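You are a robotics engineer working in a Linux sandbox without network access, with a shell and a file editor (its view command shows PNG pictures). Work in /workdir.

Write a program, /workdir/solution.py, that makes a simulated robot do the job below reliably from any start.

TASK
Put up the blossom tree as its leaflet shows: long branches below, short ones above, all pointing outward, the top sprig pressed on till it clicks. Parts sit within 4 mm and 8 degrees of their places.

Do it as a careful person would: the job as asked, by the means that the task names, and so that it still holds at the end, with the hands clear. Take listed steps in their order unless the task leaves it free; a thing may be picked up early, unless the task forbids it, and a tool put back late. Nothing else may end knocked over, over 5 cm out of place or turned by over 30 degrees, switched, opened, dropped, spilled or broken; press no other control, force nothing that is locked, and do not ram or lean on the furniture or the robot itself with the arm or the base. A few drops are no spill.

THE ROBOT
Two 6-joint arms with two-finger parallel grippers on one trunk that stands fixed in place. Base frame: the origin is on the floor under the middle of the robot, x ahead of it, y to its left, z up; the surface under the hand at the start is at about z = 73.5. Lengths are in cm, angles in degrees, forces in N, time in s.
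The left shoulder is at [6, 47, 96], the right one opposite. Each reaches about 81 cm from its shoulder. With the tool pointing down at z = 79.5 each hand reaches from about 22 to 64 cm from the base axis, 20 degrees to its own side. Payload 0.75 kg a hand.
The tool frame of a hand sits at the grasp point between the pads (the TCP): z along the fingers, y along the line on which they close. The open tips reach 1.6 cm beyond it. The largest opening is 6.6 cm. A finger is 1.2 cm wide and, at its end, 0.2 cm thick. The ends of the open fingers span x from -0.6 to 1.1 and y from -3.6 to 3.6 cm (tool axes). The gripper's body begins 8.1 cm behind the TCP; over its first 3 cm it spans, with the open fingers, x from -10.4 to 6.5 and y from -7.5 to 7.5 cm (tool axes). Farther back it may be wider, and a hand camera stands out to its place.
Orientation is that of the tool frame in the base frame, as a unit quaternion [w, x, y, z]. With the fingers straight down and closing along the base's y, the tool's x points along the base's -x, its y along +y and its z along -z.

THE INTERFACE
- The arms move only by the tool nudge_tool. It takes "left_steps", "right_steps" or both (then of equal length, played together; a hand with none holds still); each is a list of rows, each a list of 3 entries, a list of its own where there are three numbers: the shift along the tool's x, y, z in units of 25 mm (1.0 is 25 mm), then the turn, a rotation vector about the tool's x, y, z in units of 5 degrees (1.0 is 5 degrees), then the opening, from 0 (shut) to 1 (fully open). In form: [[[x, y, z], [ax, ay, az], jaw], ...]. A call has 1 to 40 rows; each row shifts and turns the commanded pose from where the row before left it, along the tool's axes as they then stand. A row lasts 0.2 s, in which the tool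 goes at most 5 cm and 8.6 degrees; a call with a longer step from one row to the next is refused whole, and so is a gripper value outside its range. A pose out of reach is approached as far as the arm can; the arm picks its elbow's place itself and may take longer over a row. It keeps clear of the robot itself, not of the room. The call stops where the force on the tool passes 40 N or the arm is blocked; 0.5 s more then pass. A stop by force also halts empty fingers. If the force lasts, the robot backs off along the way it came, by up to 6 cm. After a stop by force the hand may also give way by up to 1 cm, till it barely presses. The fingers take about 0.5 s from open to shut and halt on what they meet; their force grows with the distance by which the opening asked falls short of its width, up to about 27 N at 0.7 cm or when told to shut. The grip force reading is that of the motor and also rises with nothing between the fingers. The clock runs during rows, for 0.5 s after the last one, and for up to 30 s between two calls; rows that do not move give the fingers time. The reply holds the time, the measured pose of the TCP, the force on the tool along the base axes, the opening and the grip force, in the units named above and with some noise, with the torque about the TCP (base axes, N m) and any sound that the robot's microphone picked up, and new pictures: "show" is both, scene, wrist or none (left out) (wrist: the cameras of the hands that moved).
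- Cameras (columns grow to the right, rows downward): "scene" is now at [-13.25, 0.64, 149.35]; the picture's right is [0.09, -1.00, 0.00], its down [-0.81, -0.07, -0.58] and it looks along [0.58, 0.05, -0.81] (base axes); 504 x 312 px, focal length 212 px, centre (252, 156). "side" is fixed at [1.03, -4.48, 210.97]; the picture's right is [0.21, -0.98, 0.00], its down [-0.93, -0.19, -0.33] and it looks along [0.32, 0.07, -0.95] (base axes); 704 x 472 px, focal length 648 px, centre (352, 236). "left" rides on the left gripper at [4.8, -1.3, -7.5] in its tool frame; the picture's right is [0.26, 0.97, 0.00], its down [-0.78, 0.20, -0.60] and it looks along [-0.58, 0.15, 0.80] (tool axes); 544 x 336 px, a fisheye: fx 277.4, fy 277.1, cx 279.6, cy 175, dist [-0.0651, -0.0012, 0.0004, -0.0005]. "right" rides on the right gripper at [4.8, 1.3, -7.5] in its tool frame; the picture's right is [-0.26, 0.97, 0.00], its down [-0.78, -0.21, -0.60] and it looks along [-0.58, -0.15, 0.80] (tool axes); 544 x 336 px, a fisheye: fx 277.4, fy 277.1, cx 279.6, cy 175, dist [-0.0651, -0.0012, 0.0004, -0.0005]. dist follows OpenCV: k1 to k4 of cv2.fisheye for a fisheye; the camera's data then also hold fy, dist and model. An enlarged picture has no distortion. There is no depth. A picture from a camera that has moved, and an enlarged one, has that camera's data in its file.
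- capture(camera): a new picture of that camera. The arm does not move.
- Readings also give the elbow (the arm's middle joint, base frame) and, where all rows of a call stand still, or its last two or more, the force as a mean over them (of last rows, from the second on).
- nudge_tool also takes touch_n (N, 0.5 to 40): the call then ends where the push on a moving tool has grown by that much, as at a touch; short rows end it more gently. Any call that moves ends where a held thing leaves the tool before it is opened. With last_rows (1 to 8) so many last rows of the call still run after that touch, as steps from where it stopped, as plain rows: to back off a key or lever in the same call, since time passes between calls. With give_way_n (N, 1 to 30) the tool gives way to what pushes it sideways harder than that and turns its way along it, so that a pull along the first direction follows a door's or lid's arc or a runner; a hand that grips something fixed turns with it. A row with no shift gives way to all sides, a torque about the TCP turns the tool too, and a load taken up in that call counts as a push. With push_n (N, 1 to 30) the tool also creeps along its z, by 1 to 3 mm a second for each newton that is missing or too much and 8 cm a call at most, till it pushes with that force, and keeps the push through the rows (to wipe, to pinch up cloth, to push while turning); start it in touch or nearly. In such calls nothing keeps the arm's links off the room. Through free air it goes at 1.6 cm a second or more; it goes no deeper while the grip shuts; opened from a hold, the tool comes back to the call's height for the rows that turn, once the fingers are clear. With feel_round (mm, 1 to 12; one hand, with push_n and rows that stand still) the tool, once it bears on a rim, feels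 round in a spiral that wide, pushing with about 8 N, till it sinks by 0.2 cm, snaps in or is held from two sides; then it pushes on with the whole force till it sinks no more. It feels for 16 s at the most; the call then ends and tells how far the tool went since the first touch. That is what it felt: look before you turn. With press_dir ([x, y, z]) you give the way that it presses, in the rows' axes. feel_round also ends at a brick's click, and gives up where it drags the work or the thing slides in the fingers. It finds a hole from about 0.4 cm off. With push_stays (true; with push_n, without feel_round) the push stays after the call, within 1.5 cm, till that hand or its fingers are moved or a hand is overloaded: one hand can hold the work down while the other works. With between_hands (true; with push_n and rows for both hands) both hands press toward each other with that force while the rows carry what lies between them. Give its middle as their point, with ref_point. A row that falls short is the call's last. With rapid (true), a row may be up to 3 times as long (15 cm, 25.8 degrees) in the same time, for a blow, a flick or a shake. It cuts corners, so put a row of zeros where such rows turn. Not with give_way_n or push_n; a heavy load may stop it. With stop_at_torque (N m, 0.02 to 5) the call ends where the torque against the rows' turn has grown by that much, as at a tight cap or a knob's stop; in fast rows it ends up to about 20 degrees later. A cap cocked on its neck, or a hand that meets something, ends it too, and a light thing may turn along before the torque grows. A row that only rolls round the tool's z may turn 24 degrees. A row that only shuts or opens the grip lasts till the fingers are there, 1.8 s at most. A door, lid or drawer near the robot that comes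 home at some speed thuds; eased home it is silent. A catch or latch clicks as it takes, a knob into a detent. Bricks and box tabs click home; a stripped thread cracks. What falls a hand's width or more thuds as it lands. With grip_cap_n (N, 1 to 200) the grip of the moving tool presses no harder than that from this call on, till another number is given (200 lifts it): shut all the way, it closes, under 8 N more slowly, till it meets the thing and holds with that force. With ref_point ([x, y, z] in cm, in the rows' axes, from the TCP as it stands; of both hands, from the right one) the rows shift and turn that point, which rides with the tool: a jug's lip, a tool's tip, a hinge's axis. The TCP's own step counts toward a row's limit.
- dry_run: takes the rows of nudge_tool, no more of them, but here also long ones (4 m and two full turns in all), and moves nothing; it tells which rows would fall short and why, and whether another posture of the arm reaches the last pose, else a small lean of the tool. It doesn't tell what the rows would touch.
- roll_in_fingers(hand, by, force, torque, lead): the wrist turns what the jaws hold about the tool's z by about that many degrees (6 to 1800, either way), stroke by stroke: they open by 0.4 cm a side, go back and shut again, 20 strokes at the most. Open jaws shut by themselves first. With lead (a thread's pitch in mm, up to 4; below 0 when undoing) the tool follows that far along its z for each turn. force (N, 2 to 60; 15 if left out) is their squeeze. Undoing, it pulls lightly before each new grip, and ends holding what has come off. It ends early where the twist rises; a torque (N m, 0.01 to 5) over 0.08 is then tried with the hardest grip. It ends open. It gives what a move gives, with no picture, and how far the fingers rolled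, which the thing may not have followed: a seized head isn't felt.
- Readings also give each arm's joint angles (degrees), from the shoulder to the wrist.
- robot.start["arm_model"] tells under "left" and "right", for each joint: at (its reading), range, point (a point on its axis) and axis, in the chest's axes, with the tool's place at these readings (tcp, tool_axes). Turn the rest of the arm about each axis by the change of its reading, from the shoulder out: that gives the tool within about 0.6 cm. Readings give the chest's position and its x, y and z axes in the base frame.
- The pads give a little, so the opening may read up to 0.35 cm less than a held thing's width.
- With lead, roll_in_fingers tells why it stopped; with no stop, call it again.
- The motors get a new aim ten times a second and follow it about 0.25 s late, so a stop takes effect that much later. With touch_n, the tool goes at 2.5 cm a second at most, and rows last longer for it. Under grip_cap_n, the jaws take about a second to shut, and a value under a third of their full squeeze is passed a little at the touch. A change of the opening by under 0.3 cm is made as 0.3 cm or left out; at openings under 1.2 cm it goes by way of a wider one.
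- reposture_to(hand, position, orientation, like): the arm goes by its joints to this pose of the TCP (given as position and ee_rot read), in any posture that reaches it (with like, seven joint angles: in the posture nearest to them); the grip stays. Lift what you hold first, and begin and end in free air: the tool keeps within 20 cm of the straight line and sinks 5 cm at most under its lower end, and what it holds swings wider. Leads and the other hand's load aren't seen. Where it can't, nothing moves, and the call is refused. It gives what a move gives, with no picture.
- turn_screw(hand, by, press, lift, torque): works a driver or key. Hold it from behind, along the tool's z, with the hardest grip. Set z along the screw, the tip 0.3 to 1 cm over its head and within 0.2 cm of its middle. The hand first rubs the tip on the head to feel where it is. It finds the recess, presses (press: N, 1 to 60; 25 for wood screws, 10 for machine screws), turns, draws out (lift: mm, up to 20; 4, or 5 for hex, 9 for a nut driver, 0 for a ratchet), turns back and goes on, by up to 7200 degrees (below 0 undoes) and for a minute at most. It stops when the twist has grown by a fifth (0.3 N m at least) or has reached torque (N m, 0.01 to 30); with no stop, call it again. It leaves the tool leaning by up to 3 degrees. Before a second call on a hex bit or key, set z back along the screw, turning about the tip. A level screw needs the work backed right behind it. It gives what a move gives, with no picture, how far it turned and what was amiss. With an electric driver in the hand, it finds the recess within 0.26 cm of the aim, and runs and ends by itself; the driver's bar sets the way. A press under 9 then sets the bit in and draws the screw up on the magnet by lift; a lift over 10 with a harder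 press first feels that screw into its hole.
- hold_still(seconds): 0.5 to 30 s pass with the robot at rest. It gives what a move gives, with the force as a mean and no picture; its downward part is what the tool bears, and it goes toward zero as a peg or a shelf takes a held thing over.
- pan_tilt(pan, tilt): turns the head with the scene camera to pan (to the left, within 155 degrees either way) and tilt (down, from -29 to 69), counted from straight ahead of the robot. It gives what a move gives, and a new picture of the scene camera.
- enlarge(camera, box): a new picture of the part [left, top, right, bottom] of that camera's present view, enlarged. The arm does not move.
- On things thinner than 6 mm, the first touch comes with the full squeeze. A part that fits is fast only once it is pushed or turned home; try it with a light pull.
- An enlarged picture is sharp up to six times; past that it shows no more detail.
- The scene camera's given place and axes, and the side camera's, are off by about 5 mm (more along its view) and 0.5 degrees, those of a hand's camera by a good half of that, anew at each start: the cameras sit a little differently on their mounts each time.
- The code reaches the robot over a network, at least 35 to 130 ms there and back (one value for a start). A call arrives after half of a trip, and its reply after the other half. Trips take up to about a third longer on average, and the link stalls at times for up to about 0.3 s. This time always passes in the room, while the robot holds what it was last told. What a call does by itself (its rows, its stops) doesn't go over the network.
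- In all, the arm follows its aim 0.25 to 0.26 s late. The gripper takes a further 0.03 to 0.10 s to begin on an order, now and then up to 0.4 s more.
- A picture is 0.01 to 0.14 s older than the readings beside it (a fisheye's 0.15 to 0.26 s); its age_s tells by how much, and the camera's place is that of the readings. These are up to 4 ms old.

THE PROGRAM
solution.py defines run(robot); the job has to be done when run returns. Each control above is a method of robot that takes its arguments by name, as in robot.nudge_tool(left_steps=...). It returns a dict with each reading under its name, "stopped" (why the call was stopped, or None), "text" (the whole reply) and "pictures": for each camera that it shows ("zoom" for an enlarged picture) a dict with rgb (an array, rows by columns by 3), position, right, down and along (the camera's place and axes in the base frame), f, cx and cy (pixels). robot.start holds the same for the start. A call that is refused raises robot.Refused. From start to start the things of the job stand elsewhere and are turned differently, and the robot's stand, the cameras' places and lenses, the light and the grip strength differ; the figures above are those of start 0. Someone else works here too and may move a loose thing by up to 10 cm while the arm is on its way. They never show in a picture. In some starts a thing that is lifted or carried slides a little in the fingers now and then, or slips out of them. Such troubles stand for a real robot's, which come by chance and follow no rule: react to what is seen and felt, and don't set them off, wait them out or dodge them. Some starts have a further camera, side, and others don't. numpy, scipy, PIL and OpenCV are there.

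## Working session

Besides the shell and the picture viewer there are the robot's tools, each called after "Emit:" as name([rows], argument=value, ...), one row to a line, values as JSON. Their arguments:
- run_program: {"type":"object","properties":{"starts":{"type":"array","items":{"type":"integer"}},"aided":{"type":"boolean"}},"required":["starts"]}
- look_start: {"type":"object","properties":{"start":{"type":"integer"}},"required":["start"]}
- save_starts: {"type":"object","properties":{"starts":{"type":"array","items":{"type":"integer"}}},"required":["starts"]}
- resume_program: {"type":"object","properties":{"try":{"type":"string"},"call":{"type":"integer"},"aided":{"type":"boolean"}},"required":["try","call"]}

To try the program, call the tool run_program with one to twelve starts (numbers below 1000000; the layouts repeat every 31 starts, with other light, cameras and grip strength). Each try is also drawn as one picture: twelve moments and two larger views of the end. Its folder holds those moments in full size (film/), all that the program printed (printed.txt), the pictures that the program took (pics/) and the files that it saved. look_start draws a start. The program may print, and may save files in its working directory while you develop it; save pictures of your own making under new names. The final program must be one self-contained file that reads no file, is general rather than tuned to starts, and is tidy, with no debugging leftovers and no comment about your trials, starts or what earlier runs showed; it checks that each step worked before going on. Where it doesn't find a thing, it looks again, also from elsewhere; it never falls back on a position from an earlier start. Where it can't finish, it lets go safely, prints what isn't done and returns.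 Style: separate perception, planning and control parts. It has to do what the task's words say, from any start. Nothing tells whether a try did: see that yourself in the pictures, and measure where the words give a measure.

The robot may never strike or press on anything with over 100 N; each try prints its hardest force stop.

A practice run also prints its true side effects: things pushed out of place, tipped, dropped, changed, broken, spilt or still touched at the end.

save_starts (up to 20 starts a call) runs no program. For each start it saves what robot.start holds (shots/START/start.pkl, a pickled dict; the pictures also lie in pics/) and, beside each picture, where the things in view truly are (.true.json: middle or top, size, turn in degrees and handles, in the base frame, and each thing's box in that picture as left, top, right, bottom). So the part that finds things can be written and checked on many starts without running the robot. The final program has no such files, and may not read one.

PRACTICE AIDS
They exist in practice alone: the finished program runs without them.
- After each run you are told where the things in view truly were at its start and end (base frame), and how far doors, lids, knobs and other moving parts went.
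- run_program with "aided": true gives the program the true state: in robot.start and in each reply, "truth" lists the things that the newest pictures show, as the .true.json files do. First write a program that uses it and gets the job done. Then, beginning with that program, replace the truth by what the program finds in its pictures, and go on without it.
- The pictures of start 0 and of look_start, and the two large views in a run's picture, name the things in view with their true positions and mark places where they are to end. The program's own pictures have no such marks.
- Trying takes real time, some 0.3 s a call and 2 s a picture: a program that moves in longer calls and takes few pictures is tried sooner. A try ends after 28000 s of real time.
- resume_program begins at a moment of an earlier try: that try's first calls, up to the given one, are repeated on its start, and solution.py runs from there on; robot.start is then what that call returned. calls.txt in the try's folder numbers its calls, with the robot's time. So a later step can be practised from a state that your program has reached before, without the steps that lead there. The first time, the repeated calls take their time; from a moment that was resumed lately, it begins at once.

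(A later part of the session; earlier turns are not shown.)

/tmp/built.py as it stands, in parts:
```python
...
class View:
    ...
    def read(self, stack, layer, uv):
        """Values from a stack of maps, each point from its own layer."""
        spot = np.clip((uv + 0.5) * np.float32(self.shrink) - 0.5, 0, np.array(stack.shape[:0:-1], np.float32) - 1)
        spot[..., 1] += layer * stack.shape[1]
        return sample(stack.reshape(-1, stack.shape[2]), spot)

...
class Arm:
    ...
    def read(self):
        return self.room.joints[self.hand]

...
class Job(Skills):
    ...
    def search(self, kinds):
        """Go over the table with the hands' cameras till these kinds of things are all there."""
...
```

View /tmp/a.png

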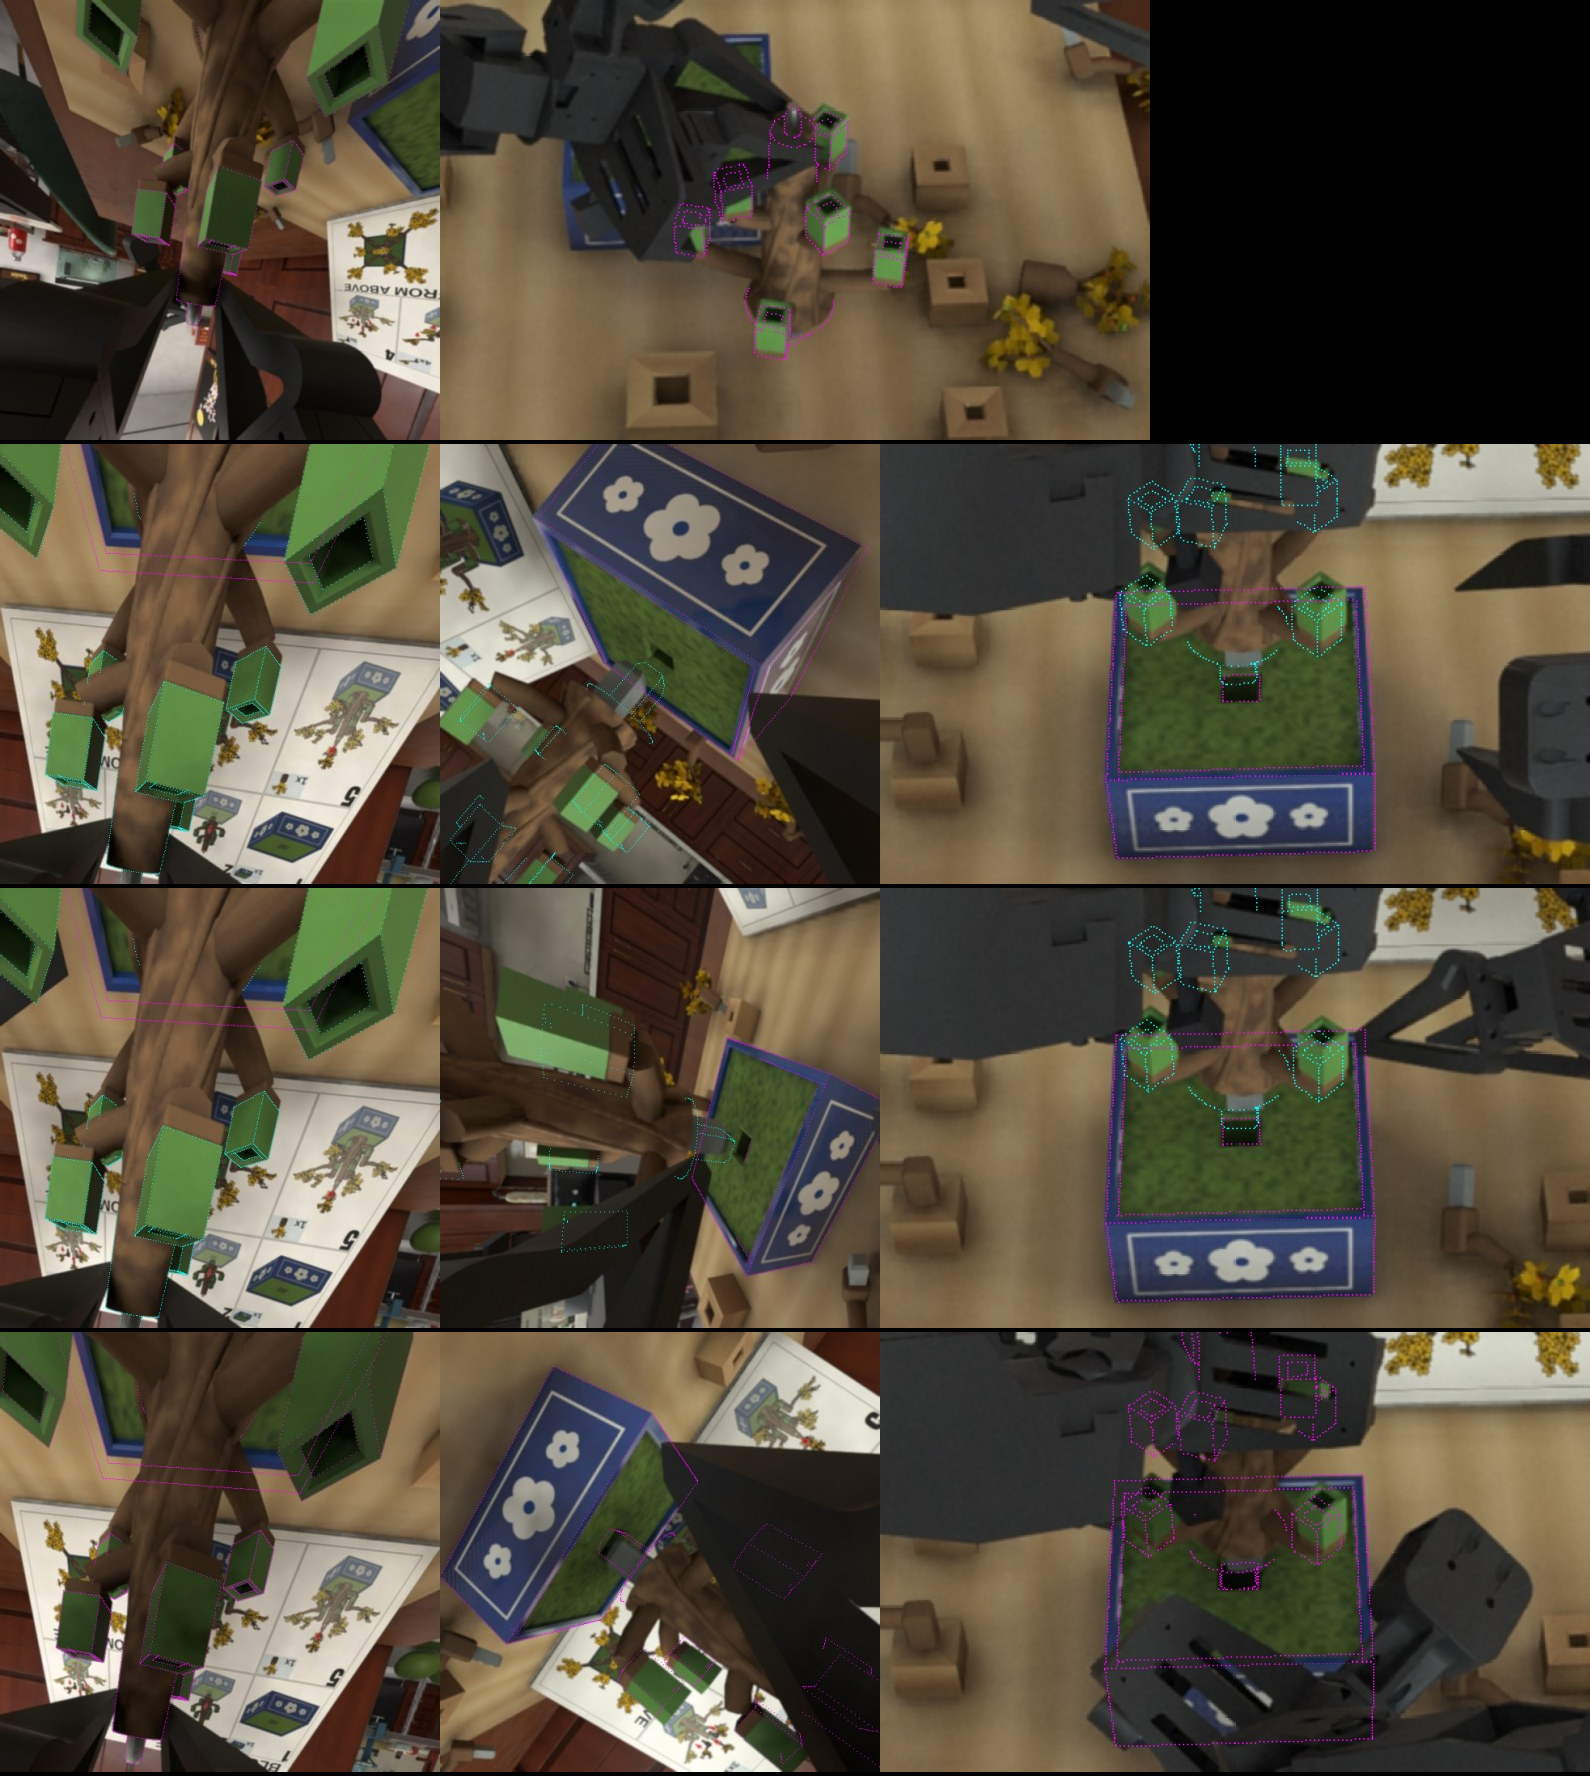

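```bash
cd /workdir && cat > dev/p18.py <<'E'
import re,sys,glob,collections,numpy as np
tot=collections.Counter(); 
for d in sorted(sum((glob.glob(f'runs/{p}_*/') for p in sys.argv[1:]),[])):
    L=open(d+'log.txt').read().splitlines(); hand=None; bad=[]
    for i,l in enumerate(L):
        if m:=re.search(r'shut (\w+)',l): hand=m[1][0]
        if ' offset ' in l and 'F None' not in l and ' obs ' in L[i-1]:
            o=L[i-1]; P=re.findall(r'(\w):(\w\w) (\d+)/(\d+)',o); names=list(dict.fromkeys(p[1] for p in P))
            if len(names)<2: continue
            b,h=names; out=np.array([[int(p[2]),int(p[3])] for p in P if p[1]==b and p[0]!=hand]).reshape(-1,2)
            ok='LOST' not in o; good=out[out[:,0]>.35*out[:,1]].sum(0); r=out.sum(0)
            kind='lost' if not ok else 'outside<.35' if r[0]<.35*r[1] else 'outside<.55' if r[0]<.55*r[1] else 'little' if r[0]<3 else 'fine'
            tot[b,kind]+=1
            if kind!='fine': bad.append(f"{l.split()[0][1:]}{b}:{kind[0]+kind[-2:]}")
    print(d[5:-1],' '.join(bad))
for k in sorted(tot): print(k,tot[k])
E
dev/py dev/p18.py 048 049 050 057
```

```text
048_start114 
048_start62 
048_start65 
048_start68 
048_start69 440sh:lst
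048_start70 
048_start71 128lo:o55 141lo:o55
048_start82 247lo:o55 259lo:o55
048_start83 
048_start86 
048_start90 
048_start91 
049_start125 
049_start126 
049_start128 156lo:o55 561sh:lle
049_start129 
049_start44 
049_start72 
049_start73 
049_start74 
049_start76 
049_start77 
049_start78 
049_start79 
050_start115 302lo:lst
050_start190 153lo:lst 155lo:lst 572sp:o55 576sp:o55 584sp:o55
050_start191 158tr:o55 167tr:o55
050_start198 
050_start202 
050_start50 
050_start80 
050_start85 
050_start87 
050_start88 119lo:lst 123lo:o55
050_start89 234lo:o35 238lo:o55 247lo:o35
050_start92 
057_start402 297lo:o55 301lo:o55 309lo:o35 313lo:o55 317lo:o55 321lo:o55 409sh:o55 413sh:o55 487sh:lle 490sh:lle 497sh:lle 519sp:o55
057_start403 
057_start404 
057_start405 88tr:lst 92tr:lst 96tr:o35 100tr:o35 105tr:o35 109tr:lst 113tr:lst 117tr:lst
057_start406 106tr:lst 114tr:lst 118tr:lst 122tr:lst 127tr:lst 131tr:lst 157tr:o55 167tr:o55 171tr:o55 178tr:o55
057_start407 637sp:lle 640sp:lst 642sp:lle 646sp:lle 649sp:lle 656sp:lle 659sp:lst 661sp:lst 663sp:lst 665sp:lst 668sp:lle
057_start408 
057_start409 172lo:lst 176lo:lst 182lo:lst 402lo:o55
057_start410 91tr:o55 95tr:o55 100tr:o55
057_start411 
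057_start412 484sp:o55
057_start413 
('lo', 'fine') 591
('lo', 'lost') 7
('lo', 'outside<.35') 3
('lo', 'outside<.55') 13
('sh', 'fine') 451
('sh', 'little') 4
('sh', 'lost') 1
('sh', 'outside<.55') 2
('sp', 'fine') 151
('sp', 'little') 6
('sp', 'lost') 5
('sp', 'outside<.55') 5
('tr', 'fine') 145
('tr', 'lost') 11
('tr', 'outside<.35') 3
('tr', 'outside<.55') 9
```

```bash
cd /workdir && cat > dev/p19.py <<'E'
import re,sys,glob,collections,numpy as np
np.set_printoptions(precision=2,suppress=True,linewidth=200)
for p in sys.argv[1:]:
  A=[];B=[];C=[];D=[]
  for d in sorted(glob.glob(f'runs/{p}_*/')):
    L=open(d+'log.txt').read().splitlines(); want=None; a=[]
    for i,l in enumerate(L):
        if re.search(r'\] insert ',l): want='ins'
        if re.search(r'\] pick_up ',l): want='pick'
        if ' obs ' in l and want:
            v=re.findall(r'(\w+) (\d\.\d+)cm (\S+)d',l)
            if want=='ins' and len(v)==2: A.append([float(v[0][1]),float(v[1][1])]); a.append(float(v[0][1]))
            if want=='pick' and v: B.append(float(v[0][1]))
            want=None
        if ' obs ' in l and 'LOST' not in l:
            for c,n,m,o in re.findall(r'(\w):(\w\w) (\d+)/(\d+)',l):
                if n=='tr' and int(o)>30: C.append(int(m)/int(o))
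    D.append(np.mean(a))
  A=np.array(A); print(p,len(A),'insert body',np.percentile(A[:,0],[50,90,100]),'host',np.percentile(A[:,1],[50,90,100]),'pick',np.percentile(B,[50,90]),'trunk match',np.percentile(C,[5,25,50]),np.array(D))
E
dev/py dev/p19.py 036 039 040 042 048 049 050 052 056 057; dev/py dev/p18.py 052 056 040 042 039| tail -60
```

```text
036 107 insert body [0.09 0.2  1.4 ] host [0.04 0.08 0.4 ] pick [0.1  0.19] trunk match [0.69 0.78 0.84] [0.08 0.12 0.08 0.09 0.14 0.14 0.15 0.1  0.32 0.1  0.09 0.11]
039 111 insert body [0.09 0.2  1.06] host [0.05 0.11 0.22] pick [0.09 0.26] trunk match [0.67 0.77 0.83] [0.12 0.09 0.27 0.08 0.1  0.11 0.12 0.13 0.09 0.09 0.07 0.12]
039_start167 
039_start168 
039_start169 
039_start170 
039_start171 415sh:o55 424sh:o55 428sh:o55 437sh:o35 441sh:o35 445sh:lle 449sh:lle 469sh:o55
039_start172 345sh:o55
039_start173 
039_start174 
039_start193 
039_start195 
039_start197 76tr:o55
039_start199 Traceback (most recent call last):
  File "/workdir/dev/p19.py", line 6, in <module>
    L=open(d+'log.txt').read().splitlines(); want=None; a=[]
      ~~~~^^^^^^^^^^^^^
FileNotFoundError: [Errno 2] No such file or directory: 'runs/040_start20/log.txt'
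Traceback (most recent call last):
  File "/workdir/dev/p18.py", line 4, in <module>
    L=open(d+'log.txt').read().splitlines(); hand=None; bad=[]
      ~~~~^^^^^^^^^^^^^
FileNotFoundError: [Errno 2] No such file or directory: 'runs/040_start20/log.txt'
```

```bash
cd /workdir && dev/py dev/p19.py 042 048 049 050 052 056 057; dev/py dev/p18.py 052 056 042 | cut -c1-220| tail -60
```

```text
042 102 insert body [0.1  0.28 0.64] host [0.05 0.12 0.18] pick [0.11 0.26] trunk match [0.66 0.76 0.83] [0.11 0.12 0.16 0.08 0.09 0.09 0.16 0.28 0.08 0.21 0.12 0.12]
048 108 insert body [0.1  0.2  0.55] host [0.04 0.08 0.2 ] pick [0.09 0.16] trunk match [0.68 0.78 0.84] [0.09 0.08 0.17 0.09 0.11 0.1  0.1  0.12 0.12 0.16 0.16 0.09]
049 110 insert body [0.09 0.17 0.44] host [0.04 0.07 0.29] pick [0.09 0.17] trunk match [0.68 0.78 0.84] [0.1  0.12 0.14 0.09 0.07 0.08 0.08 0.11 0.1  0.1  0.17 0.13]
050 107 insert body [0.11 0.29 0.59] host [0.04 0.11 0.19] pick [0.1  0.19] trunk match [0.67 0.77 0.84] [0.1  0.11 0.16 0.09 0.14 0.17 0.16 0.13 0.21 0.16 0.16 0.11]
052 8 insert body [0.08 0.4  0.47] host [0.05 0.1  0.13] pick [0.08 0.16] trunk match [0.6  0.78 0.83] [0.16]
056 62 insert body [0.08 0.18 0.34] host [0.04 0.13 0.21] pick [0.1  0.18] trunk match [0.66 0.77 0.82] [0.06 0.12 0.07 0.13]
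057 108 insert body [0.1  0.21 0.5 ] host [0.05 0.12 0.31] pick [0.1 0.2] trunk match [0.6  0.78 0.83] [0.15 0.11 0.08 0.1  0.18 0.12 0.08 0.1  0.14 0.11 0.08 0.12]
042_start51 87tr:lst 247lo:o55 677sp:lst
042_start52 88tr:lst 92tr:lst 96tr:lst 117tr:lst
042_start53 
042_start54 
042_start55 
042_start56 
042_start57 
042_start58 291lo:o55
042_start59 
042_start60 89tr:lst 93tr:lst 98tr:lst 236lo:lst
042_start61 224lo:o55 257lo:lst 261lo:o55 265lo:o55 274lo:o55 278lo:o55 282lo:o55 286lo:lst 311lo:lle
042_start84 
052_start340 332lo:o35 336lo:lst
056_start129 
056_start340 433lo:o55 964sh:lst
056_start76 
056_start92 403lo:o55 501lo:o55 516lo:o55 872sh:lst 943sh:o55
('lo', 'fine') 318
('lo', 'little') 1
('lo', 'lost') 4
('lo', 'outside<.35') 1
('lo', 'outside<.55') 12
('sh', 'fine') 306
('sh', 'lost') 2
('sh', 'outside<.55') 1
('sp', 'fine') 93
('sp', 'lost') 1
('tr', 'fine') 91
('tr', 'lost') 8
```

```bash
cd /workdir && sed -n '/^class View/,$p' src/f_vision.py; ls runs/*/dump/*lost* | wc -l; grep -l "lost" dev/*.py
```

```text
class View:
    """A pinhole picture, with the chance of each paint at each pixel."""

    def __init__(self, picture, camera, tint, distance, joints, openings):
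        self.camera, self.joints, self.openings = camera, joints, openings
        self.f, self.centre = picture["f"], np.array([picture["cx"], picture["cy"]]) - 0.5
        self.given = frame(picture["position"], picture["along"], picture["right"])
        self.size, self.scale = np.array(picture["rgb"].shape[1::-1]), self.f / distance
        self.smooth = cv2.GaussianBlur(picture["rgb"].astype(np.float32), (0, 0), 0.8)
        self.shrink = min(0.75, 14 / self.scale)
        small = cv2.resize(self.smooth, None, fx=self.shrink, fy=self.shrink, interpolation=cv2.INTER_AREA)
        r, b, light = np.moveaxis(tints(small) - (tint - BOARD_TINT).astype(np.float32), -1, 0)
        features = light, np.minimum(r - b, 1.8), cv2.GaussianBlur(np.maximum(r + b, -1.3), (0, 0), 0.5)
        chance = {}
        for paint, numbers in COLOURS.items():
            mean, sigma, slope = np.reshape(numbers, (3, 3)).astype(np.float32)
            light, warmth, hue = (x - m for x, m in zip(features, mean))
            miss = sum((x / s) ** 2 for x, s in zip((light, warmth - slope[0] * light, hue - slope[1] * light - slope[2] * warmth), sigma))
            chance[paint] = (1 + miss / 8) ** -5.5 / sigma.prod()
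        total = sum(chance.values())
        self.chance = np.array([(chance[paint] + sum(share * chance[twin] for twin, share in LOOK_ALIKES.get(paint, ()))) / total
                                for paint in PAINTS])
        self.uncover()

    def pixel(self, X):
        return self.centre + self.f * X[..., :2] / np.maximum(X[..., 2:], 1)

    def holds(self, uv, margin=3):
        return ((uv > margin) & (uv < self.size - 1 - margin)).all(-1)

    def layer(self, paint):
        return self.chance[PAINTS.index(paint)]

    def blurred(self, image, cm):
        return cv2.GaussianBlur(image, (0, 0), cm * self.scale * self.shrink)

    def read(self, stack, layer, uv):
        """Values from a stack of maps, each point from its own layer."""
        spot = np.clip((uv + 0.5) * np.float32(self.shrink) - 0.5, 0, np.array(stack.shape[:0:-1], np.float32) - 1)
        spot[..., 1] += layer * stack.shape[1]
        return sample(stack.reshape(-1, stack.shape[2]), spot)

    def depth(self, things, camera, swell=0.0):
        """A rough map of the distance to the things (shape, pose)."""
        depth = np.full(self.chance.shape[1:], 999, np.float32)
        balls = np.concatenate([np.zeros((0, 4))] + [carry(inv(camera) @ T, shape.balls) for shape, T in things])
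        balls = balls[balls[:, 2] > balls[:, 3] + 3]
        balls = balls[np.argsort(-balls[:, 2])]
        spots = np.round((self.pixel(balls[:, :3]) + 0.5) * self.shrink - 0.5).astype(int)
        for spot, (_, _, z, radius) in zip(spots.tolist(), balls):
            cv2.circle(depth, spot, int(max(radius + swell, 0) * self.f / z * self.shrink), z, -1)
        return depth

    def screen(self, things, camera):
        """A test of which points, in the camera's frame, lie behind or inside the things."""
        depth = self.depth(things, camera, -0.05)[None]

        def hides(Y):
            inside = clearance(things, np.c_[apply(camera, Y), np.zeros(len(Y))][:, None], 0.0) < -0.15
            return inside | (self.read(depth, 0, self.pixel(Y)[None])[0] < Y[:, 2] - 0.3)
        return hides

    def uncover(self):
        self.covered, self.maps = np.zeros(self.chance.shape[1:], bool), {}

    def cover(self, things, camera, nearer_than=900, swell=0.25):
        """Take the pixels of things already known out of the search."""
        self.covered, self.maps = self.covered | (self.depth(things, camera, swell) < nearer_than), {}

    def evidence(self, blur):
        """Maps of how well each pixel suits a point of each paint of the kit, then a point beside that paint."""
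        if blur not in self.maps:
            hidden = self.layer("finger") + 0.6 * self.layer("bloom") + 0.6 * self.layer("hole")
            stack = np.concatenate([np.minimum(2 * self.chance[:KIT_PAINTS] - 1 + hidden, 1), -self.chance[:KIT_PAINTS]])
            stack[PAINTS.index("peg")] += 0.7 * self.layer("holder")
            stack[:, self.covered] = 0
            for image in stack:
                image[...] = self.blurred(image, blur)
            stack[:, [0, -1]] = stack[:, :, [0, -1]] = 0
            self.maps[blur] = stack
        return self.maps[blur]

    def edges(self, model, T, reach, hides=None):
        """Seek the model's outline near where the pose T puts it: points, edge pixels, normals, found, and not hidden."""
        X, along, outward, paint = model.outline(inv(T)[:3, 3], EDGE_SPACING / self.scale)
        Y = apply(T, X)
        uv = self.pixel(Y)
        keep = self.holds(uv, 5) & (Y[:, 2] > 3)
        if hides and keep.any():
            keep &= ~hides(Y)
        X, along, outward, paint, uv = X[keep], along[keep], outward[keep], paint[keep, None], uv[keep]
        if not len(X):
            return X, uv, uv, keep[:0], keep[:0]
        tangent = unit(self.pixel(apply(T, X + 0.01 * along)) - uv)
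        normal = tangent[:, ::-1] * [-1, 1]
        out = np.sign(((self.pixel(apply(T, X + 0.01 * outward)) - uv) * normal).sum(1))
        normal *= np.where(out < 0, -1, 1)[:, None]
        reach = round(max(2, reach * self.scale))
        s = np.arange(-reach - 1, reach + 1.01, 0.5)
        spots = uv[:, None] + normal[:, None] * s[:, None]
        profile = sum(sample(self.smooth, spots + k * tangent[:, None]) for k in (-1.5, 0, 1.5)) / 3
        slope = (profile[:, 2:] - profile[:, :-2]) / (profile.mean((1, 2))[:, None, None] + 10)
        grey = slope.mean(2)
        strength = np.sqrt(grey ** 2 + 4 * ((slope - grey[..., None]) ** 2).sum(2))
        a, b, c, s, spots = strength[:, :-2], strength[:, 1:-1], strength[:, 2:], s[2:-2], spots[:, 2:-2]
        beside = [spots + k * normal[:, None] * max(2.0, 0.1 * self.scale) for k in (-1, 1)]
        inner, outer = (self.read(self.chance, paint, at) for at in beside)
        suits = np.where(out[:, None] == 0, np.minimum(inner, outer), inner * (1 - 0.5 * outer))
        suits = np.where(paint == PAINTS.index("hole"), grey[:, 1:-1] > 0, suits)
        finger, bloom = (np.maximum(*(self.read(self.chance, PAINTS.index(name), at) for at in beside)) for name in ("finger", "bloom"))
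        hidden = (finger > 0.5) & (inner < 0.5) | (bloom > 0.5)
        score = ((b > a) & (b >= c) & (b > 0.025) & ~hidden) * np.minimum(b, 0.15) * (0.15 + suits) * np.exp(-(s / reach) ** 2)
        i, k = np.arange(len(X)), score.argmax(1)
        offset = s[k] + 0.25 * np.clip((a - c)[i, k] / np.minimum((a - 2 * b + c)[i, k], -1e-9), -2, 2)
        return X, uv + normal * offset[:, None], normal, (score[i, k] > 0) & (suits[i, k] > 0.08), ~hidden[:, len(s) // 2]


def edge_terms(view, camera, T, model, marks, reach):
    """Normal equations for the thing's pose from the edge points found; and the lengths (cm) matched and open to view."""
    X, edge, normal, found, open_ = marks
    Y = apply(inv(camera) @ T, X)
    miss = ((view.pixel(Y) - edge) * normal).sum(1) * Y[:, 2] / view.f
    slope = np.c_[normal, -(normal * Y[:, :2]).sum(1) / Y[:, 2]] @ camera[:3, :3].T
    J = np.c_[slope, np.cross((X - model.shape.middle) @ T[:3, :3].T, slope)]
    length, blur = EDGE_SPACING / view.scale, 1 / view.scale
    weight = found * length / (0.02 ** 2 + (0.3 * blur) ** 2) / (1 + (miss / max(0.4 * reach, 0.8 * blur)) ** 2) ** 2
    matched = found & open_ & (np.abs(miss) < max(CLOSE_ENOUGH, 0.8 * blur))
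    return (J.T * weight) @ J, (J.T * weight) @ miss, length * np.array([matched.sum(), open_.sum()])


def snap(model, shots, T, screens, reaches=(0.45, 0.3, 0.2, 0.12, 0.08)):
    """Pull a pose onto the edges in the shots (view, camera pose); also gives the lengths matched and open to view."""
    tether, total = np.diag(spread(0.2, 5) ** -2), np.zeros(6)
    for reach in reaches:
        marks = [view.edges(model, inv(camera) @ T, reach, hides) for (view, camera), hides in zip(shots, screens)]
        for _ in range(2):
            H, g, lengths = map(sum, zip(*(edge_terms(view, camera, T, model, m, reach) for (view, camera), m in zip(shots, marks))))
            step = -np.linalg.solve(H + tether, g + tether @ total)
            T, total = moved(T, step, apply(T, model.shape.middle)), total + step
    return T, lengths / len(shots)


def agreement(model, shots, T, blur, paint=None):
    """How well (cm2) the colours in the shots, or just one, suit the model at each pose of a stack."""
    points, layers, weights = model.looks
    total = np.zeros(len(T))
    for view, camera in shots:
        for first in range(0, len(T), 2000):
            M = (inv(camera) @ T[first:first + 2000]).astype(np.float32)
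            toward = -(apply(M, [model.shape.middle]) @ M[:, :3, :3])[:, 0]
            side = (toward @ model.SIDES.T).argmax(1)
            X = points[side] @ np.swapaxes(M[:, :3, :3], 1, 2) + M[:, None, :3, 3]
            uv = view.centre.astype(np.float32) + np.float32(view.f) * X[..., :2] / np.maximum(X[..., 2:], 1)
            counted = True if paint is None else layers[side] == PAINTS.index(paint)
            total[first:first + 2000] += (view.read(view.evidence(blur), layers[side], uv) * counted).sum(1) * weights[side]
    return total / len(shots)


def jiggle(T, about, steps):
    """Each pose shifted and turned, about a point of the thing, by its row of steps."""
    out, pivot = T.copy(), apply(T, [about])[:, 0]
    out[:, :3, :3] = rot(steps[:, 3:]) @ T[:, :3, :3]
    out[:, :3, 3] = pivot + steps[:, :3] - out[:, :3, :3] @ about
    return out


def distinct(model, T, score, count, gap):
    """The best poses that differ from each other."""
    order = np.argsort(-score)[:40 * count]
    marks = apply(T[order], model.shape.middle + 4 * np.eye(3) - 1).reshape(len(order), -1)
    kept, open_ = [], np.ones(len(order), bool)
    while open_.any() and len(kept) < count:
        kept.append(open_.argmax())
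        open_ &= np.abs(marks - marks[kept[-1]]).max(1) > gap
    return order[kept]


def climb(model, shots, T, prior, stride=spread(0.5, 9), keep=24):
    """From a stack of guesses to the few poses, best first, that the colours and the prior like most."""
    score = agreement(model, shots, T, 0.4) + prior(T)
    for size, blur, count in ((1, 0.4, keep), (0.7, 0.4, keep), (0.5, 0.15, keep // 2), (0.3, 0.15, keep // 3), (0.2, 0.15, 5), (0.12, 0.15, 4)):
        T = T[distinct(model, T, score, count, 1.2)]
        for _ in range(2):
            steps = RANDOM.normal(size=(len(T), 40, 6)) * stride * size
            steps[:, 0] = 0
            tried = jiggle(np.repeat(T, 40, 0), model.shape.middle, steps.reshape(-1, 6))
            scores = (agreement(model, shots, tried, blur) + prior(tried)).reshape(len(T), 40)
            T, score = tried.reshape(-1, 40, 4, 4)[np.arange(len(T)), scores.argmax(1)], scores.max(1)
    order = distinct(model, T, score, 4, 1.2)
    return T[order], score[order]


@lru_cache(maxsize=None)
def all_turns():
    """Orientations about 14 degrees apart."""
    poles = np.array([frame(np.zeros(3), z, [0.6, 0.7, 0.1]) for z in sphere_points(200)])
    return (poles[:, None] @ np.array([turn(2, a) for a in np.arange(0, 360, 15)])).reshape(-1, 4, 4)


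def patches(shots, paint, X, size, count):
    """The points, among X, round which the shots show most of a paint."""
    share = np.ones(len(X))
    for view, camera in shots:
        uv = view.pixel(apply(inv(camera), X))
        dense = view.blurred(np.where(view.covered, np.float32(0.06), view.layer(paint) + 0.1 * view.layer("finger")), size)
        value = np.concatenate([view.read(dense[None], 0, part[None])[0] for part in np.array_split(uv, 1 + len(X) // 30000)])
        share *= np.where(view.holds(uv), value, 0.08)
    share, found = share ** (1 / len(shots)), []
    while len(found) < count and share.max() > 0.14:
        found.append(X[share.argmax()])
        share[np.linalg.norm((X - found[-1]) * [1, 1, 0.6], axis=1) < 2.4 * size] = 0
    return found
389
dev/d5.py
dev/p18.py
dev/probe.py
```

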